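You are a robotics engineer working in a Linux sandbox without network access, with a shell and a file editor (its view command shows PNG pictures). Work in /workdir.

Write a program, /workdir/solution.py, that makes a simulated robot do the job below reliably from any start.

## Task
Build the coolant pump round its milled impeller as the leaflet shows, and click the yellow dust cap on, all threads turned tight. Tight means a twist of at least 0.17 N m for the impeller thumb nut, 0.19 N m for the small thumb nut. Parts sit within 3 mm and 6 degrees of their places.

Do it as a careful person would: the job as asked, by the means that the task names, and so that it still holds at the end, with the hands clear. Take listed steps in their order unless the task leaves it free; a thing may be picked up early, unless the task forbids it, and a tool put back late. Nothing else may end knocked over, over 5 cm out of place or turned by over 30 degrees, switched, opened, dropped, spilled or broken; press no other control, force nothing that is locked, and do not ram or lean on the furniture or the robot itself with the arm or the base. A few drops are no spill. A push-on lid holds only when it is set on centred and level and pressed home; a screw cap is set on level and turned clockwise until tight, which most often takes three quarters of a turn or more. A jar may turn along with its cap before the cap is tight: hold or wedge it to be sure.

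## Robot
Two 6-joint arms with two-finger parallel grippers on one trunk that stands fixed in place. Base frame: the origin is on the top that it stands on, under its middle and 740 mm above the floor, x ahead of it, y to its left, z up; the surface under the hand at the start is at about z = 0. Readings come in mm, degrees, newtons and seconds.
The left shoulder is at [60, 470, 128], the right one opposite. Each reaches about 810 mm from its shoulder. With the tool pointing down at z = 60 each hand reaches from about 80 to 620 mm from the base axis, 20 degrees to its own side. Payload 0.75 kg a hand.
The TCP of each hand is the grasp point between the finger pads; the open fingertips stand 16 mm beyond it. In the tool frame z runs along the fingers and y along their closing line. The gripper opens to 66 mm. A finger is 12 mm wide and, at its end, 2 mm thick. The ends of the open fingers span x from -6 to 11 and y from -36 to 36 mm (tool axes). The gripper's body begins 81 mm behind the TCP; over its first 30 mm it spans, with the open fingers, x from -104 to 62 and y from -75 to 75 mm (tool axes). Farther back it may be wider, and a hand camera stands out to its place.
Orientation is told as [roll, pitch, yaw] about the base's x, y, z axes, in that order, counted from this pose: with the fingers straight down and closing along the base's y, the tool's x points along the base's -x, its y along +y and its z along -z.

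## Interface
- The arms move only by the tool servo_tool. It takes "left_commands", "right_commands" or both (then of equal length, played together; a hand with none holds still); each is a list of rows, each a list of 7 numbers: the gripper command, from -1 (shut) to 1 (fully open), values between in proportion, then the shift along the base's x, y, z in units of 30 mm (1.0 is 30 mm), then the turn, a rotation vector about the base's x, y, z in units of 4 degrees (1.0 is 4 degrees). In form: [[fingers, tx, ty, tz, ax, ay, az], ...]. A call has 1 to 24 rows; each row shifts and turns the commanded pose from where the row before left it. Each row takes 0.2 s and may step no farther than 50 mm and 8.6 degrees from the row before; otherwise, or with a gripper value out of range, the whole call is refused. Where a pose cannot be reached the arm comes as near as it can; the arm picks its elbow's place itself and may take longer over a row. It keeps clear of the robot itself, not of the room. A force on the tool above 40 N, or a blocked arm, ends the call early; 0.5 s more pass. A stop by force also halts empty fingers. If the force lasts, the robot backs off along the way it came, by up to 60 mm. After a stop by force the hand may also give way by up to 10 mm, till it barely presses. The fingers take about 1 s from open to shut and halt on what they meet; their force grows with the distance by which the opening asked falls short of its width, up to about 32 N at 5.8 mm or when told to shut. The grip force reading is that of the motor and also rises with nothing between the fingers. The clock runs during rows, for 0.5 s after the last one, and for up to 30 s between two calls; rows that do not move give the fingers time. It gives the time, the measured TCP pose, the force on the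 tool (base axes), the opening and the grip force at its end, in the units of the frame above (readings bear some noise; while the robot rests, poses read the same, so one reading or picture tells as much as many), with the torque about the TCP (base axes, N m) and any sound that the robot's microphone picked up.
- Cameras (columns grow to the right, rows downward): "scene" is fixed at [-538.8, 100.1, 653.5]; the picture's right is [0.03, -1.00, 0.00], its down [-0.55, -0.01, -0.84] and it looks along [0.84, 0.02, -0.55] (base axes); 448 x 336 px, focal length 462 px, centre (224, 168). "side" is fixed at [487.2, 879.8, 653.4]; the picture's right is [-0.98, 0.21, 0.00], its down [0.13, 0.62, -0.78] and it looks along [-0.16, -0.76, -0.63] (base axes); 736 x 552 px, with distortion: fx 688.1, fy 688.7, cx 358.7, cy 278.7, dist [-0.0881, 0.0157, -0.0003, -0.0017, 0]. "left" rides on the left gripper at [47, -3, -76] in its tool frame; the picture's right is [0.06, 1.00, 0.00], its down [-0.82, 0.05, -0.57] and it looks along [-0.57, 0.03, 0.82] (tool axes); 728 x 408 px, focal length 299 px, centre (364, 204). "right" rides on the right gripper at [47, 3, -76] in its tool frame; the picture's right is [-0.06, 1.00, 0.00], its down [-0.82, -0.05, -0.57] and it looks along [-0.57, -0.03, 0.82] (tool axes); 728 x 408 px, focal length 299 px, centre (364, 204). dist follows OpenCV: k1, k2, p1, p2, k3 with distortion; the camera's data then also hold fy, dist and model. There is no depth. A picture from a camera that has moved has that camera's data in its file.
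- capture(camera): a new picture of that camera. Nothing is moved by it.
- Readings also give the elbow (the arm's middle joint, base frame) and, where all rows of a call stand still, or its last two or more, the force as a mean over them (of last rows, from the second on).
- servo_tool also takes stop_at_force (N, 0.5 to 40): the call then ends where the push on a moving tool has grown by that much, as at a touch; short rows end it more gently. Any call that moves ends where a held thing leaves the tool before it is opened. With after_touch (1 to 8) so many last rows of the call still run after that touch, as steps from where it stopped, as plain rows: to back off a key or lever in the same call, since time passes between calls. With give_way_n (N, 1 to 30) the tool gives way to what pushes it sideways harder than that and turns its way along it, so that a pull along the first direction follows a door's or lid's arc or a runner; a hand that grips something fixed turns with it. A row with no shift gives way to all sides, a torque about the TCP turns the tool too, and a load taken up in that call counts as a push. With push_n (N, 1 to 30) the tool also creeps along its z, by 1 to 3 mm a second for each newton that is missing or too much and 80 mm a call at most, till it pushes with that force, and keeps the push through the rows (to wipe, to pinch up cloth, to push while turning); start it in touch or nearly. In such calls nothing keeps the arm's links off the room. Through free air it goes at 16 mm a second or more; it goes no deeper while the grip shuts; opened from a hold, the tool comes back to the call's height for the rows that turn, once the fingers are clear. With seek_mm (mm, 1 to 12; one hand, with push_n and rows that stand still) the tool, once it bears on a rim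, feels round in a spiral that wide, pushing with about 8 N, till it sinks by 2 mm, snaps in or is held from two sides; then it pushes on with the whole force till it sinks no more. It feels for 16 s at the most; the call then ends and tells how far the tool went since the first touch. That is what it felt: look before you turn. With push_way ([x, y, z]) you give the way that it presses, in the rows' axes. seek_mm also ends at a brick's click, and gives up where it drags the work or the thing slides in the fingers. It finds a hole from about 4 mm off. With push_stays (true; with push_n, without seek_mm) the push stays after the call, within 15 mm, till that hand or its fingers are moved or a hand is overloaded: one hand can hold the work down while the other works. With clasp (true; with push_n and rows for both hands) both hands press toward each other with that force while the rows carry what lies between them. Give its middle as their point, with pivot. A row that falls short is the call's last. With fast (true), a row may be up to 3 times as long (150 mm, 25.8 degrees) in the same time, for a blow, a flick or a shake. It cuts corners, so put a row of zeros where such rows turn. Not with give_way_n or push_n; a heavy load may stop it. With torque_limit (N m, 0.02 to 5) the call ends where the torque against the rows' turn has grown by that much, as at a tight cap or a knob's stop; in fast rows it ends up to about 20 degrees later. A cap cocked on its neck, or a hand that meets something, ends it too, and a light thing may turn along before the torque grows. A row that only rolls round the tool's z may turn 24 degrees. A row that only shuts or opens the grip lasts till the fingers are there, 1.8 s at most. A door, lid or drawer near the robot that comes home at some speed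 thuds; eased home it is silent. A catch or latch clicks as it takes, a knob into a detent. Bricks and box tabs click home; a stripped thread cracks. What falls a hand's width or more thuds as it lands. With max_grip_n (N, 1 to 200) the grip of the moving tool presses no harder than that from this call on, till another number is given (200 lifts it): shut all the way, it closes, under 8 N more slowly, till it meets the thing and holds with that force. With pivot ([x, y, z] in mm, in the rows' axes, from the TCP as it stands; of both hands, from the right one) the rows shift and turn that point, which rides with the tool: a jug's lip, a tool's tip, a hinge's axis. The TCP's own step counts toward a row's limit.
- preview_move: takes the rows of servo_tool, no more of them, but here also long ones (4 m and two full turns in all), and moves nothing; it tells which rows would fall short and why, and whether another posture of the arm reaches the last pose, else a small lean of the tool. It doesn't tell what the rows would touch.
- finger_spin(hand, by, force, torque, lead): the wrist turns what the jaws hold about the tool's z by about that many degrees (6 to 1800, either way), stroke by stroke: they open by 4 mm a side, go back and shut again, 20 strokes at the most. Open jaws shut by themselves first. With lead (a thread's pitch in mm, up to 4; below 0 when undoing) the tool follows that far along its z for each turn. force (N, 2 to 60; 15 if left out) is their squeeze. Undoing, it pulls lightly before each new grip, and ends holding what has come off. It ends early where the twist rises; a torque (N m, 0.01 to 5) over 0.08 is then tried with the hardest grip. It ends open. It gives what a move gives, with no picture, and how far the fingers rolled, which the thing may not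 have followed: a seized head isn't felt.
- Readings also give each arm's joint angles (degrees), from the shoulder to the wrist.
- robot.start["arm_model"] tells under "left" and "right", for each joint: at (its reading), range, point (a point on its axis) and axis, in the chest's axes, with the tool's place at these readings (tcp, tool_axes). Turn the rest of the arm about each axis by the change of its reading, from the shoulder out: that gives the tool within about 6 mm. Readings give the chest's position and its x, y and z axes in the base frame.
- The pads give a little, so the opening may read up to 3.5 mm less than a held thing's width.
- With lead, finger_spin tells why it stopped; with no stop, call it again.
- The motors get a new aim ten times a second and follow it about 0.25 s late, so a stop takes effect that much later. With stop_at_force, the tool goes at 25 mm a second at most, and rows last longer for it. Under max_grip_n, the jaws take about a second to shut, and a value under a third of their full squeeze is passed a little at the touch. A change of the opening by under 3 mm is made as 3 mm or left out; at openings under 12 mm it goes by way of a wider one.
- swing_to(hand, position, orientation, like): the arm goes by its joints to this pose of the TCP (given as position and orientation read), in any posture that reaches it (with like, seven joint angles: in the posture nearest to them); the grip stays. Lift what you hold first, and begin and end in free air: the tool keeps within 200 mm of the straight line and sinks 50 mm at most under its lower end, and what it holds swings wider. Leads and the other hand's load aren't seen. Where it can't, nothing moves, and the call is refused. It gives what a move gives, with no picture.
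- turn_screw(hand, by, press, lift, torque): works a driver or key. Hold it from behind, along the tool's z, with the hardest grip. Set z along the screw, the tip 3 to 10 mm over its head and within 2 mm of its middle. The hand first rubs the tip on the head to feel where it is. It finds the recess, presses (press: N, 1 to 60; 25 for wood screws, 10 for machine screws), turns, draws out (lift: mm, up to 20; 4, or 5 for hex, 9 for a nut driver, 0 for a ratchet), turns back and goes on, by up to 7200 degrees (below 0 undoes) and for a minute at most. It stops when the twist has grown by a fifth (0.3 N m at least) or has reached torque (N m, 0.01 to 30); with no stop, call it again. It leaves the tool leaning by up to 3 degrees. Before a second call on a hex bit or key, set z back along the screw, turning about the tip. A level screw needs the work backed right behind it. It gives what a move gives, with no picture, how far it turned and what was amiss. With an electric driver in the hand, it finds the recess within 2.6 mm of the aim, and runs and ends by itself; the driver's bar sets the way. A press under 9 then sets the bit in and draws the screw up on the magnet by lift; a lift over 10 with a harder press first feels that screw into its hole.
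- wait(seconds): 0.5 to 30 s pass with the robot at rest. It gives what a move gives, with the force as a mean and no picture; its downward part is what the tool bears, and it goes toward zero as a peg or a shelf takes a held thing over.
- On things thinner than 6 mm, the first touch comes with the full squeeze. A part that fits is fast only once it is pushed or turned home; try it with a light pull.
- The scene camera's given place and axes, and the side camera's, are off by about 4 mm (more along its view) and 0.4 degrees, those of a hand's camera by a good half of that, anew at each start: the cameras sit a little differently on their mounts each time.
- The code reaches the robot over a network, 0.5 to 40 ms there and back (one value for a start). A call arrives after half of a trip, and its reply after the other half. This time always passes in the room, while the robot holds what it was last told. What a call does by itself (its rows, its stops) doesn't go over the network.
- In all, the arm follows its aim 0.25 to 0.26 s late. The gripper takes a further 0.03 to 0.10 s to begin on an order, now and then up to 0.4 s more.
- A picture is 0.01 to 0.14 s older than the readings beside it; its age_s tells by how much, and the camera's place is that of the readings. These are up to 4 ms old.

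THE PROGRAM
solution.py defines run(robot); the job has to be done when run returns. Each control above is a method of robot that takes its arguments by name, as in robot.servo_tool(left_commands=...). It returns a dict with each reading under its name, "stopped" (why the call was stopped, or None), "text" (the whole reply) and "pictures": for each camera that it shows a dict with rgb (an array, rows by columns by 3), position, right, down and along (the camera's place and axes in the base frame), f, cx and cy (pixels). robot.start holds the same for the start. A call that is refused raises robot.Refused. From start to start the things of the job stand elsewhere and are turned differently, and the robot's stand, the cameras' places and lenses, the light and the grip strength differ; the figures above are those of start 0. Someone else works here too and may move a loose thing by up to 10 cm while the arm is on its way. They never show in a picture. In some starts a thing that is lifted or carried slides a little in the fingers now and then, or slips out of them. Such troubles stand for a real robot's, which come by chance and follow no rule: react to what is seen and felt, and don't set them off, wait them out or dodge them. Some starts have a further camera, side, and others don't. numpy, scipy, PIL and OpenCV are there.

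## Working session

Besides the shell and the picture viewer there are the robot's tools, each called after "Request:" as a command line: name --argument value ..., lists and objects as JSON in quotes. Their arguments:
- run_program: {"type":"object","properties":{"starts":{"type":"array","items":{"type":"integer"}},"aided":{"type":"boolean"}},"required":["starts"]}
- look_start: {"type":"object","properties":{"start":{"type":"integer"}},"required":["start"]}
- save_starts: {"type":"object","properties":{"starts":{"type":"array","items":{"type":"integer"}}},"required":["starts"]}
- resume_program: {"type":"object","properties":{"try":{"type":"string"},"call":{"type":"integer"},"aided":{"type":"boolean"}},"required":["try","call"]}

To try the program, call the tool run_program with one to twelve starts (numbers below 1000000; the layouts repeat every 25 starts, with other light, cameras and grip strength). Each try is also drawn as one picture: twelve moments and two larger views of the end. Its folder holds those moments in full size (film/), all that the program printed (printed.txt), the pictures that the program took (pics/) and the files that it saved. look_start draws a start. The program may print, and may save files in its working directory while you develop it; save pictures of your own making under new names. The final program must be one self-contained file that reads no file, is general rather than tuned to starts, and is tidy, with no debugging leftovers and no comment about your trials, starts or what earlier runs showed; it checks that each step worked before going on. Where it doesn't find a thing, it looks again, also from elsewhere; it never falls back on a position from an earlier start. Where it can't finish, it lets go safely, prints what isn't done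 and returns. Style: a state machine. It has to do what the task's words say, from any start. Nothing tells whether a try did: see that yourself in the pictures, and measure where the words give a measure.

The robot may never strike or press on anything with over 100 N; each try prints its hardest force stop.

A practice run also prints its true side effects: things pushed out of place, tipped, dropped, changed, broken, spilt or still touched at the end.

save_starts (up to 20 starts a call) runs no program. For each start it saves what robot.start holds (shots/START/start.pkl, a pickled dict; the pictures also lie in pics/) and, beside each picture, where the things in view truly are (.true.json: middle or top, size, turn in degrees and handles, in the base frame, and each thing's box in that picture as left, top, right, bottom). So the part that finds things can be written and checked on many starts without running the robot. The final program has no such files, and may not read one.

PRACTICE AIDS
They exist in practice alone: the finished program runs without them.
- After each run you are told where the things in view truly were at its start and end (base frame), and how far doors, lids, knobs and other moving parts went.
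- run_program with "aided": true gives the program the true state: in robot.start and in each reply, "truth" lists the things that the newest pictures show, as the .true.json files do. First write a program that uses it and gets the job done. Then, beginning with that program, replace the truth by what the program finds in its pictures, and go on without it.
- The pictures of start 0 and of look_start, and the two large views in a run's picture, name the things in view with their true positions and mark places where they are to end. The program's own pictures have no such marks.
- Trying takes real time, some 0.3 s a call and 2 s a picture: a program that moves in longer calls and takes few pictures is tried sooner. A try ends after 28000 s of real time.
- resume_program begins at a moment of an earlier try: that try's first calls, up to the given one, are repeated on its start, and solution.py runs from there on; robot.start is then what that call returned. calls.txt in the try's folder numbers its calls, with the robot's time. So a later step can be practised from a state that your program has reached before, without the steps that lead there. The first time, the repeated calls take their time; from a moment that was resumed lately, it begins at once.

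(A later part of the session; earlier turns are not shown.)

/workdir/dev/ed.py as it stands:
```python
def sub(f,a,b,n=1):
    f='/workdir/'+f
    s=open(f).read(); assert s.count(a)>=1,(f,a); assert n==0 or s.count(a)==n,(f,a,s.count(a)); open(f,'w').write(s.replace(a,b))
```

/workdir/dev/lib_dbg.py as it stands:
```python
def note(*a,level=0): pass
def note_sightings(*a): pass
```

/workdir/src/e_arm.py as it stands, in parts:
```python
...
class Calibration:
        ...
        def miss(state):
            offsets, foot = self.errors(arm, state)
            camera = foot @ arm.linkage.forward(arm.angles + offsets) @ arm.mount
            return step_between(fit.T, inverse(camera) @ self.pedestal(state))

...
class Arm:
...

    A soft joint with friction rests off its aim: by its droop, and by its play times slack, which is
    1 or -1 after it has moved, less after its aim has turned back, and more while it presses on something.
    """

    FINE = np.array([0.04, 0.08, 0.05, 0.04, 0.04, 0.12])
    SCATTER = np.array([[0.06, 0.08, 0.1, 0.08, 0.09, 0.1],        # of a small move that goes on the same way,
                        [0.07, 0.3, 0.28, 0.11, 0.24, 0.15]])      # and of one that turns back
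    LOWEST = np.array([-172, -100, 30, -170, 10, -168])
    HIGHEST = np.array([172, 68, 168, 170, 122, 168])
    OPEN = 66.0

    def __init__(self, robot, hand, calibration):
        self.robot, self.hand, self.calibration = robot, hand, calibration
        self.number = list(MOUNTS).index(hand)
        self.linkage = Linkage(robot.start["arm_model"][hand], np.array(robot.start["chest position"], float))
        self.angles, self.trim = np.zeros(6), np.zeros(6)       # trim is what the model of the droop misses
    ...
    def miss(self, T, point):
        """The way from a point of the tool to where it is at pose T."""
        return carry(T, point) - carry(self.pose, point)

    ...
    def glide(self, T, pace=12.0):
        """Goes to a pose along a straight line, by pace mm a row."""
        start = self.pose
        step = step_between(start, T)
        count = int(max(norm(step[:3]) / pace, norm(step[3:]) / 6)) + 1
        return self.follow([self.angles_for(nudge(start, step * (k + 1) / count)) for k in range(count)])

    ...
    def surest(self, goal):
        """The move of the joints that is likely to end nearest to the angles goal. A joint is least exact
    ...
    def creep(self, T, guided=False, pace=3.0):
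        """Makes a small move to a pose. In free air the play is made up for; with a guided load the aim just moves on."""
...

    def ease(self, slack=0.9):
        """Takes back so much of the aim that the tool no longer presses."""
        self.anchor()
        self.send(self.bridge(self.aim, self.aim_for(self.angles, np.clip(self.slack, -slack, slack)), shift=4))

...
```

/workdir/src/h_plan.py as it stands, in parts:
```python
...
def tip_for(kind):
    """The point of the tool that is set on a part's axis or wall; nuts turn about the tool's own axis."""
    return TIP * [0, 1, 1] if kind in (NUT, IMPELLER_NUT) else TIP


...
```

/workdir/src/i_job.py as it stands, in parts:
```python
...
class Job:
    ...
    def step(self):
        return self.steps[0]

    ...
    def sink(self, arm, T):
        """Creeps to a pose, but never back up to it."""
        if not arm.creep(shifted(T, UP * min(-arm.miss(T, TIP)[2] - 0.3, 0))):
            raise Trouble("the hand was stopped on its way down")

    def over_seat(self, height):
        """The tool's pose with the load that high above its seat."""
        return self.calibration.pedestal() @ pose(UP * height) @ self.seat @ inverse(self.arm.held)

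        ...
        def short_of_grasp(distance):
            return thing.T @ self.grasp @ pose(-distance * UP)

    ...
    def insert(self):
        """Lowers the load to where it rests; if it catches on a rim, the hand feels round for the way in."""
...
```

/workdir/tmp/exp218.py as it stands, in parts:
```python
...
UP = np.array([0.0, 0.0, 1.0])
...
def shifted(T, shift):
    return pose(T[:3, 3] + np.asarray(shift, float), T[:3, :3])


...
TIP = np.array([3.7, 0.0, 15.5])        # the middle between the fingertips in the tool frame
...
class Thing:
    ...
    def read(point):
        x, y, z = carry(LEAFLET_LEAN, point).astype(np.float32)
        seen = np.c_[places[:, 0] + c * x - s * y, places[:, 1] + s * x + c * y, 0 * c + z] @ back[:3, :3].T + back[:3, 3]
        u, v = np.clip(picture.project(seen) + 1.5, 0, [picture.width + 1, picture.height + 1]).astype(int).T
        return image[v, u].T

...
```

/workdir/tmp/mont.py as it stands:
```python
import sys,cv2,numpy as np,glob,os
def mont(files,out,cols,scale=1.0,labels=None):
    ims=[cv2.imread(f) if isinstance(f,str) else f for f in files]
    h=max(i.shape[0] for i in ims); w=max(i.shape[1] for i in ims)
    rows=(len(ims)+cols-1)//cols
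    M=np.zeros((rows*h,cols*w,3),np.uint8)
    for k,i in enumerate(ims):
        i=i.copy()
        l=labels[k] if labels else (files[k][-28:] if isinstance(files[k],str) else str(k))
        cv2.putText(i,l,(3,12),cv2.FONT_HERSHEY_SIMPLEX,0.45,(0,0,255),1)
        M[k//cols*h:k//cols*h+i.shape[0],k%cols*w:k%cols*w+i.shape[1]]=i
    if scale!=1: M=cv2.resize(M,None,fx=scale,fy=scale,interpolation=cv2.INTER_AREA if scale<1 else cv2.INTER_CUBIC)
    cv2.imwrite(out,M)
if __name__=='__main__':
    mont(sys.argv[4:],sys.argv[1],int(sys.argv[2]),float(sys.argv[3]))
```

```bash
cd /workdir && cat src/d_vision.py src/f_sight.py
```

```text
# -------------------------------------------------------------------- vision

class Picture:
    """One camera picture, with the means to fit shapes to it. Poses here are in the camera's frame."""

    BINS = 8

    def __init__(self, data):
        self.rgb = np.ascontiguousarray(data["rgb"][:, :, :3], np.uint8)
        self.height, self.width = self.rgb.shape[:2]
        self.focal = np.array([data["f"], data.get("fy", data["f"])])
        self.centre = np.array([data["cx"], data["cy"]]) - 0.5
        if data.get("dist") is not None:
            K = np.diag([*self.focal, 1.0])
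            K[:2, 2] = self.centre
            self.rgb = cv2.undistort(self.rgb, K, np.array(data["dist"], float))
        axes = np.array([data["right"], data["down"], data["along"]], float).T
        self.camera = pose(data["position"], Rotation.from_matrix(axes).as_matrix())
        self.doubt = (5, 0.5, 0.5)      # how far the table's height and its two tilts may differ as seen from there
        self.free = np.ones((self.height, self.width), np.uint8)
        lab = cv2.cvtColor(self.rgb.astype(np.float32) / 255, cv2.COLOR_RGB2Lab)
        self.tone = np.dstack([cv2.GaussianBlur(lab[:, :, 0], (0, 0), 0.5),
                               1.5 * cv2.GaussianBlur(lab[:, :, 1:], (0, 0), 0.8)])
        self._edge_maps = self._colours = None

    def project(self, points):
        return points[..., :2] / np.maximum(points[..., 2:], 1.0) * self.focal + self.centre

    def ray(self, pixel):
        return np.r_[(np.asarray(pixel, float) - self.centre) / self.focal, 1.0]

    def on_plane(self, pixel, z):
        """Where the ray of a pixel meets the level plane at height z."""
        ray = self.camera[:3, :3] @ self.ray(pixel)
        return self.camera[:3, 3] + ray * (z - self.camera[2, 3]) / min(ray[2], -1e-3)

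    def scale_at(self, points):
        """Pixels a mm at points of the room."""
        return self.focal[0] / np.maximum(carry(inverse(self.camera), points)[..., 2], 60)

    def shows(self, pixels, border=2):
        u, v = np.round(pixels).astype(int).T
        inside = (u >= border) & (v >= border) & (u < self.width - border) & (v < self.height - border)
        return inside & (self.free[np.clip(v, 0, self.height - 1), np.clip(u, 0, self.width - 1)] > 0)

    @staticmethod
    def sample(image, pixels):
        pixels = np.asarray(pixels, np.float32)
        return cv2.remap(image, pixels[..., 0], pixels[..., 1], cv2.INTER_LINEAR, borderMode=cv2.BORDER_REPLICATE)

    @property
    def colours(self):
        """Each pixel's colour by name, told from how it differs from the wooden table's."""
        if self._colours is None:
            logs = np.log(cv2.GaussianBlur(self.rgb.astype(np.float32), (0, 0), 0.7) + 12)
            tones = logs.mean(2), logs[..., 0] - logs[..., 1], logs[..., 2] - logs[..., 1]
            wood = (tones[0] > 4.1) & (abs(tones[1] - 0.26) < 0.19) & (abs(tones[2] + 0.32) < 0.24) & (self.free > 0)
            light, red, blue = (tone - np.median(tone[wood] if wood.any() else tone) for tone in tones)
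            grey = (blue - red > 0.15) | (red < -0.085)
            self._colours = np.select(
                [(red < -0.2) & (blue > 0.42) | (red < -0.3) & (blue > 0.2), (red < -0.27) & (blue > -0.1), (blue < -0.13) & (red < 0.12),
                 grey & (light < -0.4) | (light < -1.0), grey], [BLUE, GREEN, YELLOW, BLACK, WHITE], TABLE).astype(np.uint8)
        return self._colours

    def colours_at(self, pixels):
        """The colours at those pixels that the picture shows."""
        u, v = np.round(pixels[self.shows(pixels, 0)]).astype(int).T
        return self.colours[v, u]

    def visible_edges(self, shape, T, screens=(), clip=True):
        """Edge points of a shape that nothing hides: their numbers, places, pixels, normals and weights."""
        eye = inverse(T)[:3, 3]
        points, tangents, weights = shape.edges(eye)
        seen = carry(T, points)
        pixels = self.project(seen)
        keep = (weights > 0) & (seen[:, 2] > 15) & ~shape.hides(points, eye)
        if clip:
            keep &= self.shows(pixels)
        for other, U in screens:
            back = inverse(U)
            keep &= ~other.hides(carry(back, seen), back[:3, 3], margin=1.0)
        along = self.project(seen + 0.1 * tangents @ T[:3, :3].T) - pixels
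        along /= np.maximum(norm(along, axis=1, keepdims=True), 1e-9)
        normals = np.c_[-along[:, 1], along[:, 0]]
        return np.flatnonzero(keep), points[keep], pixels[keep], normals[keep], weights[keep]

    def find_edges(self, pixels, normals, reach):
        """Along each normal, the offset, strength and brightness step of the likeliest edge."""
        steps = np.arange(-np.ceil(reach) - 1, np.ceil(reach) + 1.01, 0.5)
        line = pixels[:, None] + normals[:, None] * steps[None, :, None]
        side = np.c_[normals[:, 1], -normals[:, 0]][:, None]
        profile = sum(self.sample(self.tone, line + k * side) for k in (-0.8, 0, 0.8)) / 3
        change = profile[:, 2:] - profile[:, :-2]
        slope = norm(change, axis=2)
        before, middle, after = slope[:, :-2], slope[:, 1:-1], slope[:, 2:]
        worth = middle * ((middle >= before) & (middle >= after)) * np.exp(-0.5 * (steps[2:-2] / reach) ** 2)
        rows, best = np.arange(len(pixels)), worth.argmax(1)
        before, middle, after = before[rows, best], middle[rows, best], after[rows, best]
        offset = steps[2:-2][best] + 0.25 * np.clip((after - before) / np.maximum(2 * middle - before - after, 1e-6), -1, 1)
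        strength = np.where(worth[rows, best] > 0, middle, 0)
        return offset, strength, change[rows, best + 1, 0] / np.maximum(middle, 1e-6)

    def fit(self, shape, T, spread, reaches=(4, 2.5, 1.5, 1.5), screens=(), axes=np.eye(3)):
        """Moves a shape from T till its edges lie on the picture's.

        spread is how far it may lie from T: three shifts and three turns, in a frame where it has the given axes.
        """
        change = block_diag(axes, axes, 1)
        stiffness = change.T @ np.diag(1 / np.r_[spread, 0.25] ** 2) @ change
        prior, glow, result = T, 0.0, Fit(T, 0.0, 0, stiffness[:6, :6])
        for reach in reaches:
            _, points, pixels, normals, weights = self.visible_edges(shape, T, screens)
            if len(points) < 8:
                return Fit(T, 0.0, 0, stiffness[:6, :6])
            offset, strength, brighter = self.find_edges(pixels, normals, reach)
            found = pixels + normals * offset[:, None]
            trust = weights * strength ** 2 / (strength ** 2 + 3.0 ** 2)
            for scale in (reach / 2, reach / 3, reach / 4):
                seen = carry(T, points)
                now = self.project(seen)
                miss = ((found - now) * normals).sum(1) + glow * brighter
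                pull = np.c_[normals * self.focal, -((now - self.centre) * normals).sum(1)] / seen[:, 2:] @ T[:3, :3]
                J = np.c_[pull, np.cross(points, pull) * np.pi / 180, -brighter]
                w = trust / (1 + (miss / scale) ** 2) ** 2 / 0.5 ** 2
                H = J.T @ (J * w[:, None]) + stiffness
                step = np.linalg.solve(H, J.T @ (w * miss) - stiffness @ np.r_[step_between(prior, T), glow])
                T, glow = nudge(T, step), glow + step[6]
            hit = trust * np.exp(-0.5 * (miss / 0.7) ** 2)
            result = Fit(T, hit.sum() / weights.sum(), weights.sum(), np.linalg.inv(np.linalg.inv(H)[:6, :6]))
        return result

    def edge_maps(self):
        """For each direction, how much of an edge runs that way at or near each pixel."""
        if self._edge_maps is None:
            gx, gy = (cv2.Sobel(self.tone, cv2.CV_32F, *d, scale=1 / 8) for d in ((1, 0), (0, 1)))
            xx, xy, yy = (gx * gx).sum(2), (gx * gy).sum(2), (gy * gy).sum(2)
            maps = []
            for a in np.arange(self.BINS) * np.pi / self.BINS:
                c, s = np.float32(np.cos(a)), np.float32(np.sin(a))
                across = np.maximum(c * c * xx + 2 * c * s * xy + s * s * yy, 0)
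                clean = np.maximum(across - 3 * (xx + yy - across), 0)
                maps.append(cv2.GaussianBlur(clean / (clean + 3.0 ** 2), (0, 0), 1.0))
            maps = np.array(maps)
            self._edge_maps = np.where(self.free > 0, maps, np.float32(0.15))
        return self._edge_maps

    def slide(self, shape, T, reach, screens=()):
        """Slides a shape in its own x-y plane, by up to reach pixels, to where most edges agree."""
        _, points, pixels, normals, weights = self.visible_edges(shape, T, screens, clip=False)
        if len(points) < 8:
            return 0.0, T
        maps = self.edge_maps()
        bins = np.round(np.arctan2(normals[:, 1], normals[:, 0]) / np.pi * self.BINS).astype(int) % self.BINS
        reach = int(reach)
        total = np.full((2 * reach + 1, 2 * reach + 1), 0.15 * weights.sum(), np.float32)
        for (u, v), k, weight in zip(np.round(pixels).astype(int) - reach, bins, weights):
            u0, v0, u1, v1 = max(u, 0), max(v, 0), min(u + 2 * reach + 1, self.width), min(v + 2 * reach + 1, self.height)
            if u1 > u0 and v1 > v0:
                total[v0 - v:v1 - v, u0 - u:u1 - u] += weight * (maps[k, v0:v1, u0:u1] - 0.15)
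        dv, du = np.unravel_index(total.argmax(), total.shape)
        inside = self.shows(pixels, 0)
        middle = carry(T, points[inside].mean(0) if inside.any() else points.mean(0))
        ray = self.ray(self.project(middle) + (du - reach, dv - reach))
        facing = ray @ T[:3, 2]
        if facing * (middle @ T[:3, 2]) <= 1e-3:
            return 0.0, T
        return float(total.max() / weights.sum()), shifted(T, ray * (middle @ T[:3, 2]) / facing - middle)

    def search(self, shape, T, spread, reach, turns=(0,), screens=(), tries=3):
        """The best fit of a shape that lies up to reach pixels from T, turned by one of turns."""
        starts = sorted((self.slide(shape, T @ pose(axes=rot_z(turn)), reach, screens) for turn in turns),
                        key=lambda start: -start[0])
        return max((self.fit(shape, U, spread, screens=screens) for _, U in starts[:tries]), key=lambda f: f.worth)


class Fit:
    """A fitted pose, the share and the number of edge points that bear it out, and its sureness."""

    def __init__(self, T, share, count, information):
        self.T, self.share, self.count, self.information = T, share, count, information
        self.worth = share * count / (count + 15)


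# --------------------------------------------------------------------- sight

LEAFLET, LEAFLET_LEAN = leaflet_shape(), pose(axes=rot([-30, 0, 0]))


class Thing:
    """A part at a pose, with how like it it looked and at how many pixels a mm."""

    def __init__(self, kind, T, likeness=1.0, scale=1.0, in_holder=False):
        self.kind, self.T, self.likeness, self.scale, self.in_holder = kind, T, likeness, scale, in_holder

    @property
    def worth(self):
        return self.likeness * min(self.scale, 1.5) ** 0.5

    def overlaps(self, other):
        small, large = sorted((self.kind.radius, other.kind.radius))
        return norm(self.T[:2, 3] - other.T[:2, 3]) < 0.6 * large + 0.4 * small + 5 / min(self.scale, other.scale)


def hidden(points, eye, screens, margin=3):
    result = np.zeros(len(points), bool)
    for shape, T in screens:
        result |= shape.hides(carry(inverse(T), points), carry(inverse(T), eye), margin)
    return result


def find_leaflet(pictures):
    """Where the leaflet's board stands: there, its outline has paper inside and none outside."""
    x, y, turn = np.meshgrid(np.arange(250, 800, 12), np.arange(-450, 450, 12), np.arange(-170, -9, 4), indexing="ij")
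    places = np.c_[x.ravel(), y.ravel(), turn.ravel()].astype(np.float32)
    for fine in (False, True):
        score = sum(leaflet_score(picture, places, 8 if fine else 16) for picture in pictures)
        best = places[score.argmax()]
        places = best + np.array(list(itertools.product(range(-15, 16, 3), range(-15, 16, 3), range(-4, 5))), np.float32)
    return pose([*best[:2], 0], rot_z(best[2])), score.max()


def leaflet_score(picture, places, margin):
    paper = (picture.colours == WHITE) * np.clip(picture.tone[..., 0] / np.percentile(picture.tone[..., 0], 95), 0, 1) ** 2
    known = ((picture.colours != BLACK) & (picture.free > 0)).astype(np.float32)
    image = cv2.copyMakeBorder(np.dstack([paper * known, known]).astype(np.float32), 1, 1, 1, 1, cv2.BORDER_CONSTANT)
    points = LEAFLET.points[::1 if margin < 10 else 2]
    inward = np.cross(LEAFLET.tangents, [0, -1, 0])[::1 if margin < 10 else 2] * margin
    back, score = inverse(picture.camera).astype(np.float32), np.zeros(len(places), np.float32)
    c, s = np.cos(np.radians(places[:, 2])), np.sin(np.radians(places[:, 2]))

    def read(point):
        x, y, z = carry(LEAFLET_LEAN, point).astype(np.float32)
        seen = np.c_[places[:, 0] + c * x - s * y, places[:, 1] + s * x + c * y, 0 * c + z] @ back[:3, :3].T + back[:3, 3]
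        u, v = np.clip(picture.project(seen) + 1.5, 0, [picture.width + 1, picture.height + 1]).astype(int).T
        return image[v, u].T

    for point, step in zip(points, inward):
        (inside, inside_known), (outside, outside_known) = read(point + step), read(point - step)
        score += (inside - outside) * inside_known * outside_known + 0.3 * (inside - 0.5 * inside_known)
    return score / len(points)


def patches(picture):
    """Middles, sizes and colours of the patches that stand out from the table."""
    for colours in ([WHITE, BLACK, YELLOW, GREEN, BLUE], [WHITE, GREEN], [WHITE], [BLACK], [YELLOW], [BLUE]):
        mask = np.isin(picture.colours, colours).astype(np.uint8) & picture.free
        mask = cv2.morphologyEx(cv2.morphologyEx(mask, cv2.MORPH_CLOSE, np.ones((3, 3))), cv2.MORPH_OPEN, np.ones((3, 3)))
        count, labels, stats, middles = cv2.connectedComponentsWithStats(mask)
        for i in range(1, count):
            left, top, width, height, area = stats[i]
            if area >= 25:
                window = np.s_[top:top + height, left:left + width]
                yield middles[i], area, np.bincount(picture.colours[window][labels[window] == i], minlength=6) / area


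def silhouette(picture, kind, T):
    """The colours within a part's outline and just round it, and the share of the part that is in view."""
    eye = carry(inverse(T), picture.camera[:3, 3])
    shadow = -eye[:2] * kind.height / max(eye[2] - kind.height, 20)
    side = np.linspace(-1, 1, 28) * (1.35 * kind.radius + 0.6 * norm(shadow) + 3)
    ground = np.array([(x + shadow[0] / 2, y + shadow[1] / 2, -0.01) for x in side for y in side])
    inside = kind.shape.hides(ground, eye, margin=0)
    fringe = ~kind.shape.hides(ground, eye, margin=2) & kind.shape.hides(ground, eye, margin=4 + kind.radius / 6)
    pixels = picture.project(carry(inverse(picture.camera) @ T, ground))
    within = picture.colours_at(pixels[inside])
    return within, picture.colours_at(pixels[fringe]), len(within) / max(inside.sum(), 1)


def likeness(picture, kind, fit):
    """How much a fitted part looks the part, from 0 to 1."""
    within, around, shown = silhouette(picture, kind, picture.camera @ fit.T)
    if shown < 0.55 or len(around) < 4:
        return 0.0
    if kind is PIN:     # it mirrors the table
        return fit.share * (around == TABLE).mean()
    return fit.share * np.isin(within, kind.colours).mean() ** 0.5 * (1 - np.isin(around, kind.colours).mean()) * shown ** 0.3


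def sight(picture, kind, place, reach, turns=None):
    """The best fit of a kind of part that stands on the table within reach mm of a pose."""
    T = inverse(picture.camera) @ place
    scale = picture.scale_at(place[:3, 3])
    fit = picture.search(kind.shape, T, (20, 20, *picture.doubt, 10 if kind.period else 0.1), 2 + reach * scale,
                         turns or range(0, kind.period or 1, 6), tries=6 if kind.period == 360 else 3)
    return Thing(kind, level(picture.camera @ fit.T), likeness(picture, kind, fit), scale)


def sightings(picture, kinds, screens, expected=()):
    """The parts of these kinds that a picture shows, the likeliest first."""
    eye, tried = picture.camera[:3, 3], []
    found = [sight(picture, thing.kind, shifted(thing.T, -UP * thing.T[2, 3]), 12) for thing in expected]
    for middle, area, shares in patches(picture):
        for kind in kinds:
            place = picture.on_plane(middle, kind.height / 2)
            scale = picture.scale_at(place)
            size = area / scale ** 2 / kind.radius ** 2
            if GREEN in kind.colours:
                fits = shares[GREEN] > 0.01 and shares[WHITE] > 0.2 and 0.1 < size < 4
            else:
                fits = shares[kind.colours].sum() > 0.4 and 0.4 < size < 7.5 - min(kind.radius, 45) / 9
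            if (fits and scale * kind.radius > 3.5 and eye[2] > 0.55 * norm(place[:2] - eye[:2]) and norm(place[:2]) < 800
                    and not any(other is kind and norm(place - spot) < 0.3 * kind.radius for other, spot in tried)
                    and not hidden([place], eye, screens)[0]):
                tried.append((kind, place))
                found.append(sight(picture, kind, pose(place * [1, 1, 0]), kind.radius * (0.5 + 0.5 * (GREEN in kind.colours))))
    chosen = []
    for thing in sorted(found, key=lambda thing: -thing.likeness - thing.kind.radius / 300):
        bulky = [(other.kind.shape, other.T) for other in chosen if other.kind.radius > 2 * thing.kind.radius]
        if (thing.likeness > 0.33 and not any(thing.overlaps(other) for other in chosen)
                and not hidden([thing.T[:3, 3] + UP * thing.kind.height / 2], eye, bulky)[0]):
            chosen.append(thing)
    return chosen


def fit_in_hand(picture, load, held, mount, screens):
    """The fit of a load that was last seen at pose held of the tool. Unless the picture speaks against it, it has hardly moved."""
    shape, back, usual = load.kind.shape, inverse(mount), np.array([1.0, 0.6, 3.5, 1.5, 4, 4 if load.kind.period else 0.5])

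    def merit(fit):
        slip = step_between(pose(TIP), mount @ fit.T @ inverse(held) @ pose(TIP))
        return fit.worth - 0.02 * ((slip / usual)[:5] ** 2).sum()

    best = picture.fit(shape, back @ held, (0.5, 0.4, 0.5, 0.6, 1, 0.6), (2, 1.5, 1.5), screens, held[:3, :3])
    mark = max(merit(best) + 0.05, 0.25)
    for slip in np.random.default_rng(0).normal(size=(300, 6)) * usual:
        if best.share > 0.9 * load.likeness:
            break
        start = nudge(pose(TIP), slip) @ pose(-TIP) @ held
        fit = picture.fit(shape, back @ start, (2, 1, 2, 2, 5, 3), (7, 4, 2.5, 1.5, 1.5), screens, start[:3, :3])
        if merit(fit) > mark:
            best, mark = fit, merit(fit)
    return best


def pins_in(picture, holder, likely):
    """The pins that stand in a holder. Where the picture cannot tell, they are taken to be there if that is likely."""
    back, pins = inverse(picture.camera), []
    for x in POCKETS:
        T = holder.T @ pose([x, 0, POCKET_FLOOR])
        fit = picture.fit(PIN.shape, back @ T, (0.6, 0.6, 0.2, 2, 2, 0.1), (2.5, 1.5, 1.5), [(HOLDER.shape, back @ holder.T)])
        note(f"  pin share {fit.share:.2f} n {fit.count:.0f} scale {holder.scale:.2f}", level=2)  #dbg
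        if likely and (fit.count < 10 or holder.scale < 1.1):
            pins.append(Thing(PIN, T, 0.3, holder.scale, True))
        elif fit.share > 0.45:
            pins.append(Thing(PIN, picture.camera @ fit.T, fit.share, holder.scale, True))
    return pins
```

```bash
cd /workdir && mkdir -p tmp/v4 && tar xzf bak/v4.tgz -C tmp/v4 && ls tmp/v4 tmp/v4/src && diff tmp/v4/src/e_arm.py src/e_arm.py; diff tmp/v4/src/i_job.py src/i_job.py; cat dev/build.sh; cat dev/x_dbg.py
```

```text
tmp/v4:
dev
src

tmp/v4/src:
a_geom.py
b_shape.py
c_parts.py
d_vision.py
e_arm.py
f_sight.py
g_room.py
h_plan.py
i_job.py
119,120c119,120
< class Dropped(Trouble):
<     """The load has left the fingers."""
---
> class NoWay(Trouble):
>     """The robot's own body or its joints bar every way to a pose."""
130a131,132
>     SCATTER = np.array([[0.06, 0.08, 0.1, 0.08, 0.09, 0.1],        # of a small move that goes on the same way,
>                         [0.07, 0.3, 0.28, 0.11, 0.24, 0.15]])      # and of one that turns back
161c163
<         return ((angles > self.LOWEST) & (angles < self.HIGHEST)).all(-1)
---
>         return ((angles > self.LOWEST) & (angles < self.HIGHEST)).all(-1) & (angles[..., 2] < 177 + 0.41 * angles[..., 1])
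189,190c191,192
<         return np.array([0, -0.0026 * wrist - weight * tool / 2300,
<                          -0.00155 * (wrist - elbow) - weight * (tool - elbow) / 4000, 0, 0.05, 0])
---
>         return np.array([0, -0.0028 * wrist - weight * tool / 2300,
>                          -0.00115 * (wrist - elbow) - weight * (tool - elbow) / 4000, 0, -0.06, 0])
194c196
<         return np.array([0.12, 0.25 + 0.0018 * radius, 0.5, 0.11, 0.26, 0.16])
---
>         return np.array([0.12, 0.27 + 0.0019 * radius, 0.46, 0.1, 0.24, 0.16])
255,258c257,264
<     def reaches(self, poses):
<         """Asks the robot whether it can go through these poses."""
<         rows = self.rows([self.aim, *(self.angles_for(T) for T in poses)])
<         return "fall short" not in self.robot.preview_move(**{self.hand + "_commands": rows})["text"]
---
>     def reaches(self, path):
>         """Asks the robot whether it can go through a list of angles."""
>         self.anchor()
>         path = np.array([self.angles, *path])[np.unique(np.linspace(0, len(path), 25).round().astype(int))]
>         rows = self.rows([self.aim, *(self.aim_for(b, np.sign(b - a)) for a, b in zip(path, path[1:]))])
>         text = self.robot.preview_move(**{self.hand + "_commands": rows})["text"]
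>         if "fall short" in text: note("  preview", text[:260].replace("\n", " "))  #dbg
>         return "fall short" not in text
284c290
<             raise Dropped(f"the {self.load.kind.name} has slipped out of the fingers")
---
>             raise Trouble(f"the {self.load.kind.name} has slipped out of the fingers")
332,334c338,353
<     def creep(self, step, pace=3.0):
<         """Shifts the tool without turning it. Only the waist's play is made up for, so that this
<         is exact as long as the tool goes on sinking."""
---
>     def surest(self, goal):
>         """The move of the joints that is likely to end nearest to the angles goal. A joint is least exact
>         when it turns back, so some may be better left alone, at the cost of a slight lean."""
>         tip, way, slack = self.pose_at(goal) @ pose(TIP), goal - self.angles, self.slack
>         steps = np.array([step_between(tip, self.pose_at(goal + 0.1 * joint) @ pose(TIP)) for joint in np.eye(6)]) / 0.1
>         J = np.vstack([tip[:3, :3] @ steps[:, :3].T, steps[:, 3:].T]) / np.array([0.4, 0.4, 0.7, 0.5, 0.5, 0.5])[:, None]
>         choices = []
>         for moving in map(np.array, itertools.product((False, True), repeat=6)):
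>             told = way * moving
>             told[moving] += np.linalg.lstsq(J[:, moving], J @ (way - told), rcond=None)[0]
>             scatter = self.SCATTER[(np.sign(told) * slack < 0.5).astype(int), range(6)] * moving
>             choices.append((norm(J @ (way - told)) ** 2 + norm(J[[0, 1, 3, 4, 5]] * scatter) ** 2 + norm(J[2] * scatter / 2) ** 2, told))
>         return min(choices, key=lambda choice: choice[0])[1]
> 
>     def creep(self, T, guided=False, pace=3.0):
>         """Makes a small move to a pose. In free air the play is made up for; with a guided load the aim just moves on."""
336,343c355,360
<         goal = self.angles_for(shifted(self.pose, step))
<         now, then = self.linkage.forward(np.array([self.angles, goal]))[:, :3, 3]
<         step, told, slack = then - now, goal - self.angles, self.slack[0]
<         if abs(told[0]) > self.FINE[0] and np.sign(told[0]) * slack < 1:
<             step += np.cross(UP, now - self.linkage.shoulder) * np.radians((np.sign(told[0]) - slack) * self.play(goal)[0])
<         start, count = self.linkage.forward(self.aim), min(int(norm(step) / pace) + 1, 24)
<         return self.send([self.linkage.solve(shifted(start, step * (k + 1) / count)) for k in range(count)],
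<                          told, np.sign(told))
---
>         goal, start = self.angles_for(T), self.aim
>         told = goal - self.angles if guided else self.surest(goal)
>         if not guided:
>             start = np.where((told != 0) & (np.sign(told) * self.slack < 0.5), self.aim_for(self.angles, np.sign(told)), start)
>         count = min(int(norm(self.miss(T, TIP)) / pace) + 1, 24)
>         return self.send([start + told * (k + 1) / count for k in range(count)], told, np.sign(told))
61c61,64
<             if arm.follow(self.room.route(arm, angles)):
---
>             path = next(filter(arm.reaches, self.room.routes(arm, angles)), None)
>             if path is None:
>                 raise NoWay(f"the {arm.hand} arm finds no way")
>             if arm.follow(path):
63c66,67
<             arm.rise(arm.pose[2, 3] + 30)
---
>             if arm.reply["stopped"]:
>                 arm.rise(arm.pose[2, 3] + 30)
129,133c133,135
<     def sink(self, arm, T, point, least=1.0):
<         """Creeps till a point of the tool is as at pose T, going down by least at any rate."""
<         way = arm.miss(T, point)
<         way[2] = min(way[2], -least)
<         if not arm.creep(way):
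---
>     def sink(self, arm, T):
>         """Creeps to a pose, but never back up to it."""
>         if not arm.creep(shifted(T, UP * min(-arm.miss(T, TIP)[2] - 0.3, 0))):
144,145c146,147
<     def lower(self, way_left, slow_above, limit):
<         """Creeps down, by short steps at either end, till the hand pushes with limit or something snaps.
---
>     def lower(self, way_left, slow_above, push):
>         """Creeps down, by short steps at either end, till the hand pushes that hard or something snaps.
149c151
<         arm = self.arm
---
>         arm, limit = self.arm, np.clip(self.arm.push, 2, 6) + push      # the joints' friction reads as a push
155c157,158
<             whole = arm.creep(np.r_[way[:2] * (-way[2] > slow_above), -down])
---
>             free = -way[2] > slow_above
>             whole = arm.creep(shifted(arm.pose, np.r_[way[:2] * free, -down]), guided=not free)
280c283
<                 if arm.reaches([T @ pose(-30 * UP), T]):
---
>                 if arm.reaches(arm.angles_for(np.array([T @ pose(-30 * UP), T, *lift_off(T)]))):
285c288,292
<             self.travel(arm, self.planner.hover(arm, self.thing, T))
---
>             try:
>                 self.travel(arm, self.planner.hover(arm, self.thing, T))
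>             except NoWay:
>                 self.planner.banned.append((arm, T))
>                 return self.approach
310c317
<         self.sink(arm, short_of_grasp(deep + 10), tip)
---
>         self.sink(arm, short_of_grasp(deep + 10))
320c327
<             self.sink(arm, short_of_grasp(distance), tip, 0.3)
---
>             self.sink(arm, short_of_grasp(distance))
327,328c334,335
<         arm.rise(arm.pose[2, 3] + 24, 8)
<         arm.glide(arm.pose @ pose(-30 * UP))
---
>         for T in lift_off(arm.pose):
>             arm.glide(T, 8)
343c350
<         self.lower(lambda: -UP * (arm.pose @ arm.held)[2, 3], 50, min(arm.push, 6) + 6)
---
>         self.lower(lambda: -UP * (arm.pose @ arm.held)[2, 3], 50, 6)
371c378
<             self.sink(arm, self.over_seat(step.entry + height), arm.held[:3, 3])
---
>             self.sink(arm, self.over_seat(step.entry + height))
388c395
<         limit, slack = min(arm.push, 6) + step.push, min(3.2, (step.entry - step.rest) / 2 + 0.3)
---
>         slack = min(3.2, (step.entry - step.rest) / 2 + 0.3)
390,391c397,399
<             self.lower(lambda: -self.off_seat() + UP * step.rest, step.entry - step.rest, limit)
<             if self.off_seat()[2] < step.rest + slack:
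---
>             self.lower(lambda: -self.off_seat() + UP * step.rest, step.entry - step.rest, step.push)
>             aside = norm(self.off_seat()[:2])
>             if self.off_seat()[2] < step.rest + slack and aside < 5:
394,397c402,405
<             if not last:
<                 arm.seek(step.push + 4)
<                 note("  sought", self.off_seat(), arm.reply[arm.hand + "_ft_force"], arm.reply["text"][:400])  #dbg
<         return self.back_off
---
>             if last or step.kind is PIN and aside > 1.8:
>                 return self.back_off
>             arm.seek(step.push + 4)
>             note("  sought", self.off_seat(), arm.reply[arm.hand + "_ft_force"], [l[:300] for l in arm.reply["text"].splitlines() if not l.startswith(("left_", "right_", "time", "chest"))])  #dbg
427,429c435,440
<         way = arm.miss(T, tip_for(kind))
<         if norm(way[:2]) > 1.8 or abs(way[2]) > 2.5 or norm(step_between(arm.pose, T)[3:]) > 1.5:
<             arm.glide(T)
---
>         for aside, above, lean in ((1.8, 2.5, 1.5), (3, 4, 3), (3.5, 4.5, 3), (4.5, 6, 4)):
>             way = arm.miss(T, tip_for(kind))
>             if norm(way[:2]) < aside and abs(way[2]) < above and norm(step_between(arm.pose, T)[3:]) < lean:
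>                 arm.ease(0.3)
>                 return arm.grip(0)
>             arm.creep(T)
431,434c442
<         arm.ease(0.3)
<         if norm(arm.miss(T, tip_for(kind))) > 6:
<             raise Trouble(f"the hand has strayed from the {kind.name}")
<         arm.grip(0)
---
>         raise Trouble(f"the hand has strayed from the {kind.name}")
459c467
<         self.lower(lambda: top - carry(arm.pose, TIP), 6, 32)
---
>         self.lower(lambda: top - carry(arm.pose, TIP), 6, 29)
503c511
<             self.sink(arm, shifted(T, UP * height), tip_for(kind), 0.3)
---
>             self.sink(arm, shifted(T, UP * height))
#!/bin/bash
# build.sh final | build.sh [FROM-checkpoint] [stop-state stop-step]
cd /workdir
if [ "$1" = final ]; then cat src/*.py | grep -v '#dbg' > solution.py
else cat src/*.py dev/x_dbg.py > solution.py; echo "FROM='$1'; STOP_AT=('$2',${3:-0})" >> solution.py; fi
python3 -c "import ast;ast.parse(open('solution.py').read())"


# ---- development harness
import pickle,time,sys
np.set_printoptions(suppress=True,precision=1,linewidth=220)
KINDS={'shaft seal':SEAL,'bronze spacer':SPACER,'milled impeller':IMPELLER,'dowel pin':PIN,'pump casing':CASING,'inlet cover':COVER,'impeller thumb nut':IMPELLER_NUT,'dust cap':CAP,'small thumb nut':NUT,'dowel holder':HOLDER}
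class Spy:
    def __init__(s,robot): s.r=robot; s.start=robot.start; s.Refused=robot.Refused; s.truth=robot.start.get('truth'); s.n=0; s.last=robot.start; s.cams=[]
    def __getattr__(s,name):
        f=getattr(s.r,name)
        def g(**k):
            try: r=f(**k)
            except s.Refused as e: s.n+=1; note('REFUSED',name,str(e)[:300]); raise
            s.n+=1; s.last=r
            if r.get('truth'): s.truth=r['truth']
            if sounds(r): note('SOUND',sounds(r))
            return r
        return g
def sounds(r): return [l[:120] for l in r.get('text','').split('\n') if 'sound' in l.lower() or 'heard' in l.lower()]
JOINTS=[]; SPY=None; LOG=None; CAMS=[]; _print=print
def note(*a,level=0):
    s=f'[{SPY.n}] '+' '.join(f'{x:.2f}' if isinstance(x,float) else str(x) for x in a)
    LOG.write(f'{level} {s}\n'); LOG.flush()
    if level<0: _print(s)
def print(*a): note(*a,level=-1)
def note_sightings(pic,seen):
    note('  sees',', '.join(f'{t.kind.name.split()[0]}-{t.kind.name.split()[-1]} {t.T[0,3]:.0f},{t.T[1,3]:.0f} {t.likeness:.2f}/{t.scale:.1f}' for t in seen),level=1)
def note_truth(job):
    tr=SPY.truth
    if not tr: return
    p=[t for t in tr if t['name']=='pump pedestal']
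    if not p: return
    P=pose([*p[0]['centre'][:2],0],rot_z(p[0]['yaw'])); c=carry(P@job.seat,[0,0,8])
    ts=[t for t in tr if KINDS.get(t['name']) is job.step.kind]
    if ts:
        t=min(ts,key=lambda t:norm(t['centre']-c)); note('   truth',t['name'],carry(inverse(P),t['centre']),t['foot_top_z'],'tilt',t['tilt'],'ped',p[0]['centre'][:2],p[0]['yaw'])
class _P(pickle.Pickler):
    def persistent_id(s,o):
        if isinstance(o,Spy): return ('robot',)
        if isinstance(o,Kind) and o.name!='pedestal': return ('kind',o.name)
        if isinstance(o,Step): return ('step',STEPS.index(o))
        if isinstance(o,type) and globals().get(o.__name__) is o and o.__module__==__name__: return ('class',o.__name__)
class _U(pickle.Unpickler):
    def persistent_load(s,p):
        if p[0]=='robot': return SPY
        if p[0]=='step': return STEPS[p[1]]
        if p[0]=='kind': return [k for k in globals().values() if isinstance(k,Kind) and k.name==p[1]][0]
        return globals()[p[1]]
def note_state(job,state):
    name=state.__name__
    note('==',name,job.step.kind.name if job.steps else '',f"t={SPY.last.get('time',0):.0f}",level=0)
    if name in ('next_step','recover','align','screw','press','find_pedestal','check','insert','pick','set_down'):
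        for v in [a.view for a in job.arms]: v._edge_maps=v._colours=None; v.rgb=v.tone=None
        for a in job.arms: a.reply={k:v for k,v in a.reply.items() if k!='pictures'}
        with open(f'ck_{SPY.n}.pkl','wb') as f: _P(f).dump((SPY.n,SPY.truth,job,name))
    if name==STOP_AT[0] and len(STEPS)-len(job.steps)>=STOP_AT[1]: raise SystemExit
_look=Arm.look
def _logged(arm):
    p=_look(arm); CAMS.append(dict(n=SPY.n,hand=arm.hand,camera=p.camera,mount=arm.mount,width=arm.width,ped=arm.calibration.pedestal(),held=arm.held if arm.load else None,load=arm.load and arm.load.kind.name,truth=SPY.truth,doubt=p.doubt)); return p
Arm.look=_logged
def run(robot):
    global SPY,LOG
    SPY=Spy(robot); LOG=open('log.txt','w'); t0=time.process_time()
    try:
        if FROM: SPY.n,SPY.truth,job,name=_U(open(FROM,'rb')).load(); job.__dict__={**dict(turned=0.,fast=False),**job.__dict__}; job.room.__dict__={**Room(job.arms).__dict__,**job.room.__dict__}; (experiment(job) if 'experiment' in globals() else job.run(getattr(job,name)))
        else: Job(SPY).run()
    except SystemExit: pass
    except Exception:
        import traceback; note(traceback.format_exc()[-900:],level=-1)
    finally: pickle.dump(CAMS,open('cams.pkl','wb')); pickle.dump(JOINTS,open('joints.pkl','wb')); _print('calls',SPY.n,'cpu',round(time.process_time()-t0))
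```

```bash
cd /workdir && tar czf bak/v5.tgz src dev && python3 - <<'E'
import sys; sys.path.insert(0,'dev')
from ed import sub
import re
s=open('src/e_arm.py').read()
a=s.index('    def surest(self, goal):'); b=s.index('    def ease(self')
old=open('tmp/v4/src/e_arm.py').read()
c=old.index('    def creep(self, step'); d=old.index('    def ease(self')
s=s[:a]+old[c:d]+s[b:]
a=s.index('    SCATTER = '); b=s.index('    LOWEST = ')
s=s[:a]+s[b:]
open('src/e_arm.py','w').write(s)
f='src/i_job.py'
sub(f,'''    def sink(self, arm, T):
        """Creeps to a pose, but never back up to it."""
        if not arm.creep(shifted(T, UP * min(-arm.miss(T, TIP)[2] - 0.3, 0))):
''','''    def sink(self, arm, T, point, least=1.0):
        """Creeps till a point of the tool is as at pose T, going down by least at any rate."""
        way = arm.miss(T, point)
        way[2] = min(way[2], -least)
        if not arm.creep(way):
''')
sub(f,'''            free = -way[2] > slow_above
            whole = arm.creep(shifted(arm.pose, np.r_[way[:2] * free, -down]), guided=not free)
''','''            whole = arm.creep(np.r_[way[:2] * (-way[2] > slow_above), -down])
''')
sub(f,'self.sink(arm, short_of_grasp(deep + 10))','self.sink(arm, short_of_grasp(deep + 10), tip)')
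sub(f,'self.sink(arm, short_of_grasp(distance))','self.sink(arm, short_of_grasp(distance), tip, 0.3)')
sub(f,'self.sink(arm, self.over_seat(step.entry + height))','self.sink(arm, self.over_seat(step.entry + height), arm.held[:3, 3])')
sub(f,'self.sink(arm, shifted(T, UP * height))','self.sink(arm, shifted(T, UP * height), tip_for(kind), 0.3)')
sub(f,'            arm.creep(T)\n','            arm.glide(T)\n')
E
dev/build.sh; grep -n "creep" src/*.py; W=200 dev/lg 026_start320 0 | tail -70
```

```text
src/e_arm.py:336:    def creep(self, step, pace=3.0):
src/i_job.py:137:        if not arm.creep(way):
src/i_job.py:159:            whole = arm.creep(np.r_[way[:2] * (-way[2] > slow_above), -down])
[655] == screw small thumb nut t=707
[710] == release small thumb nut t=793
[713] == check small thumb nut t=796
[714]  CHECK small thumb nut share 0.86 n 55 [-0.1 -0.4  0.7 -0.   0.3 -0. ] seat 0.86 others 0.83
[714]    truth small thumb nut [-45.3 -26.9  96. ] [88.0, 104.0] tilt 0 ped [276.0, 120.0] -135.00
[714] == next_step small thumb nut t=0
[714] == find small thumb nut t=0
[714] == approach small thumb nut t=0
[714]  plan left lean 0 direct True cost 2 [-40.7   2.5 129.5  -1.5  49.1   4.7] [281.3 274.1  -0. ]
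[718] == pick small thumb nut t=0
[730]   stopped: stopped in row 4 (left hand): the held thing left the tool; the commanded pose is now the measured one
[730] Trouble: the small thumb nut has slipped out of the fingers
[730] == recover small thumb nut t=813
[733] == carry_on small thumb nut t=817
[733] == find small thumb nut t=817
[733] == search small thumb nut t=817
[737] == find small thumb nut t=0
[737] == approach small thumb nut t=0
[737]  plan left lean 0 direct True cost 2 [-41.6   4.4 127.   -1.6  49.8   3.8] [287.4 262.5  -0. ]
[741] == find small thumb nut t=0
[741] == search small thumb nut t=0
[749] == find small thumb nut t=0
[749] == approach small thumb nut t=0
[749]  plan left lean 0 direct True cost 2 [-40.7   2.8 129.2  -1.6  49.2   4.6] [282.5 272.8  -0.1]
[752] == find small thumb nut t=0
[752] == approach small thumb nut t=0
[752]  plan left lean 0 direct True cost 2 [-41.    2.8 129.3  -1.6  49.1   4.4] [281.4 271.9  -0.5]
[755] == find small thumb nut t=0
[755] == approach small thumb nut t=0
[755]  plan left lean 0 direct True cost 2 [-41.1   2.8 129.3  -1.6  49.1   4.3] [281.3 271.7  -0.4]
[758] == find small thumb nut t=0
[758] == approach small thumb nut t=0
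[758]  plan left lean 0 direct True cost 2 [-41.1   2.9 129.2  -1.6  49.1   4.3] [281.6 271.3  -0.9]
[761] == find small thumb nut t=0
[761] == approach small thumb nut t=0
[761]  plan left lean 0 direct True cost 2 [-41.1   2.7 129.2  -1.6  49.3   4.3] [281.3 271.7   0.3]
[764] == find small thumb nut t=0
[764] == approach small thumb nut t=0
[764]  plan left lean 0 direct True cost 2 [-41.1   2.8 129.2  -1.6  49.3   4.3] [281.2 271.3   0.2]
[767] == find small thumb nut t=0
[767] == approach small thumb nut t=0
[767]  plan left lean 0 direct True cost 2 [-41.1   2.7 129.2  -1.6  49.3   4.2] [281.2 271.3   0.3]
[770] == find small thumb nut t=0
[770] == approach small thumb nut t=0
[770]  plan left lean 0 direct True cost 2 [-41.1   3.  129.2  -1.6  49.    4.3] [281.5 271.5  -1.2]
[773] == find small thumb nut t=0
[773] == approach small thumb nut t=0
[773]  plan left lean 0 direct True cost 2 [-41.    2.8 129.2  -1.6  49.2   4.4] [281.7 271.7  -0.1]
[776] == find small thumb nut t=0
[776] == search small thumb nut t=0
[864] == search small thumb nut t=0
[868] == find small thumb nut t=0
[868] == approach small thumb nut t=0
[868]  plan left lean 0 direct True cost 2 [-41.6   4.4 126.9  -1.6  49.8   3.8] [287.4 262.4  -0. ]
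[872] == find small thumb nut t=0
[872] == approach small thumb nut t=0
[872]  plan left lean 0 direct True cost 2 [-41.1   2.9 129.1  -1.6  49.2   4.3] [281.6 271.3  -0.3]
[875] == find small thumb nut t=0
[875] == search small thumb nut t=0
[883] == find small thumb nut t=0
[883] == approach small thumb nut t=0
[883]  plan left lean 0 direct True cost 2 [-41.3   2.9 129.1  -1.6  49.2   4.1] [281.1 270.5  -0. ]
[886] == find small thumb nut t=0
[886] == approach small thumb nut t=0
[886]  plan left lean 0 direct True cost 2 [-41.1   2.8 129.1  -1.6  49.3   4.3] [281.6 271.3   0.1]
[889] == find small thumb nut t=0
[889] == search small thumb nut t=0
[988] == search small thumb nut t=0
[988] Giving up: finding the small thumb nut has failed 6 times
[992] Not done: small thumb nut, dust cap
```

```bash
cd /workdir && cat dev/lib.py dev/ck.py dev/lg; ls runs/026_start320 | head -50; ls runs/026_start320/pics | wc -l
```

```text
import sys,glob,pickle,json,time
sys.path.insert(0,'/workdir/tmp')
for _f in sorted(glob.glob('/workdir/src/*.py')): exec(compile(open(_f).read(),_f,'exec'))
np.set_printoptions(suppress=True,precision=2,linewidth=190)
from mont import mont
exec(open('/workdir/dev/lib_dbg.py').read())
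def overlay(pic,items,s=2,box=None,gam=1.):
    im=cv2.resize(pic.rgb[:,:,::-1],None,fx=s,fy=s,interpolation=cv2.INTER_CUBIC)
    if gam!=1: im=cv2.convertScaleAbs((im/255.)**gam*255)
    for it in items:
        sh,T=it[:2]; scr=it[2] if len(it)>2 else ()
        _,P,uv,n,w=pic.visible_edges(sh,T,scr)
        if not len(uv): continue
        off,st,br=pic.find_edges(uv,n,1.5)
        for p,o,t in zip(uv,off,st):
            cv2.circle(im,tuple(int(x) for x in np.round(((p+.5)*s-.5)*16)),int(16*max(1,s/3)),(0,255,0) if abs(o)<.8 and t>3 else (0,0,255),-1,cv2.LINE_AA,4)
    if box: im=im[int(box[1]*s):int(box[3]*s),int(box[0]*s):int(box[2]*s)]
    return im
def read_pose(r,h): return pose(r[h+'_position'],Rotation.from_euler('xyz',r[h+'_orientation'],degrees=True).as_matrix()@DOWN)
def shape_fit(make,par,free,views,rounds=6,reach=(3,2,1.5,1.5,1.5,1.5),spread=(30,30,30,8,8,8),sig=2.,verbose=True):
    """views: list of [pic,T,extra]; joint GN over shape params and poses"""
    par=dict(par); p0=dict(par)
    for it in range(rounds):
        A=np.eye(len(free))/sig**2; bb=np.array([(p0[k]-par[k])/sig**2 for k in free]); sc=[]
        for v in views:
            pic=v[0]; ex=v[2:] ; sh=make(par,*ex)
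            f=pic.fit(sh,v[1],spread,reaches=(reach[min(it,len(reach)-1)],)); v[1]=T=f.T; sc.append(f.share)
            idx,P,uv,n,w=pic.visible_edges(sh,T); r=reach[min(it,len(reach)-1)]
            if len(idx)<8: continue
            off,st,br=pic.find_edges(uv,n,r); eye=inverse(T)[:3,3]
            Js=[]
            for k in free:
                P2=make({**par,k:par[k]+.01},*ex).edges(eye)[0][idx]; Js.append(((pic.project(carry(T,P2))-uv)*n).sum(1)/.01)
            Jp=[((pic.project(carry(nudge(T,np.eye(6)[i]*.01),P))-uv)*n).sum(1)/.01 for i in range(6)]+[-br]
            Js=np.array(Js).T; Jp=np.array(Jp).T
            W=w*st**2/(st**2+9)/(1+(off/(r/2.5))**2)**2/.25
            Hp=Jp.T@(Jp*W[:,None])+np.diag(1/np.r_[spread,.25]**2); C=Js.T@(Jp*W[:,None]); Hi=np.linalg.inv(Hp)
            A+=Js.T@(Js*W[:,None])-C@Hi@C.T; bb+=Js.T@(W*off)-C@Hi@(Jp.T@(W*off))
        d=np.linalg.solve(A,bb)
        for k,x in zip(free,d): par[k]+=x
    if verbose:
        sd=np.sqrt(np.diag(np.linalg.inv(A)))
        print('share',np.round(sc,2)); print(', '.join(f'{k}={par[k]:.2f}±{s:.2f}' for k,s in zip(free,sd)))
    return par
KINDS={'shaft seal':SEAL,'bronze spacer':SPACER,'milled impeller':IMPELLER,'dowel pin':PIN,'pump casing':CASING,'inlet cover':COVER,'impeller thumb nut':IMPELLER_NUT,'dust cap':CAP,'small thumb nut':NUT,'dowel holder':HOLDER}
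def judge(thing,truth,tol=30):
    c=[(norm(np.array(t['centre'][:2])-thing.T[:2,3]),t['name']) for t in truth if t['name'] in KINDS and t['name']!='dowel pin']
    d,n=min(c); return ('ok' if KINDS[n] is thing.kind else n) if d<tol else 'none',d
def cams(run): return {c['n']:c for c in pickle.load(open(f'/workdir/runs/{run}/cams.pkl','rb'))}
def load_pic(run,n,cam=None):
    fs=sorted([f for f in glob.glob(f'/workdir/runs/{run}/pics/*.png') if f.endswith(('left.png','right.png'))],key=lambda f:int(f.split('/')[-1].split('_')[0])); C=list(cams(run)); f=fs[len(fs)-len(C)+C.index(n)]; d=json.load(open(f[:-4]+'.json')); d['rgb']=cv2.imread(f)[:,:,::-1]; p=Picture(d); c=cams(run).get(n)
    if c and cam in (None,c['hand']):
        p.camera,p.doubt=c['camera'],c['doubt']; cov=np.zeros_like(p.free)
        for o in finger_outlines(c['width']): cv2.fillPoly(cov,[np.round(p.project(carry(inverse(c['mount']),o))).astype(np.int32)],1)
        p.free=1-cv2.dilate(cov,np.ones((7,7),np.uint8))
    return p,c
import sys; sys.path.insert(0,'/workdir/dev')
from lib import *
class _U(pickle.Unpickler):
    def persistent_load(s,p):
        if p[0]=='robot': return None
        if p[0]=='step': return STEPS[p[1]]
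        if p[0]=='kind': return [k for k in list(globals().values()) if isinstance(k,Kind) and k.name==p[1]][0]
        return globals()[p[1]]
    def find_class(s,m,n):
        import lib
        if hasattr(lib,n) and not m.startswith(('numpy','collections','builtins')): return getattr(lib,n)
        return super().find_class(m,n)
def ck(run,n): return _U(open(f'/workdir/runs/{run}/ck_{n}.pkl','rb')).load()
#!/bin/bash
# lg run level [grep-from] 
awk -v L=${2:-0} '$1<=L || $1 !~ /^-?[0-9]$/ {sub(/^-?[0-9] /,""); print}' /workdir/runs/$1/log.txt | cut -c1-${W:-200}
calls.txt
cams.pkl
ck_0.pkl
ck_106.pkl
ck_121.pkl
ck_134.pkl
ck_146.pkl
ck_161.pkl
ck_162.pkl
ck_166.pkl
ck_179.pkl
ck_191.pkl
ck_201.pkl
ck_202.pkl
ck_206.pkl
ck_219.pkl
ck_232.pkl
ck_244.pkl
ck_253.pkl
ck_254.pkl
ck_258.pkl
ck_271.pkl
ck_283.pkl
ck_296.pkl
ck_297.pkl
ck_301.pkl
ck_314.pkl
ck_326.pkl
ck_328.pkl
ck_382.pkl
ck_383.pkl
ck_387.pkl
ck_39.pkl
ck_400.pkl
ck_414.pkl
ck_426.pkl
ck_443.pkl
ck_444.pkl
ck_448.pkl
ck_461.pkl
ck_475.pkl
ck_485.pkl
ck_486.pkl
ck_490.pkl
ck_503.pkl
ck_515.pkl
ck_518.pkl
ck_52.pkl
ck_575.pkl
ck_576.pkl
388
```

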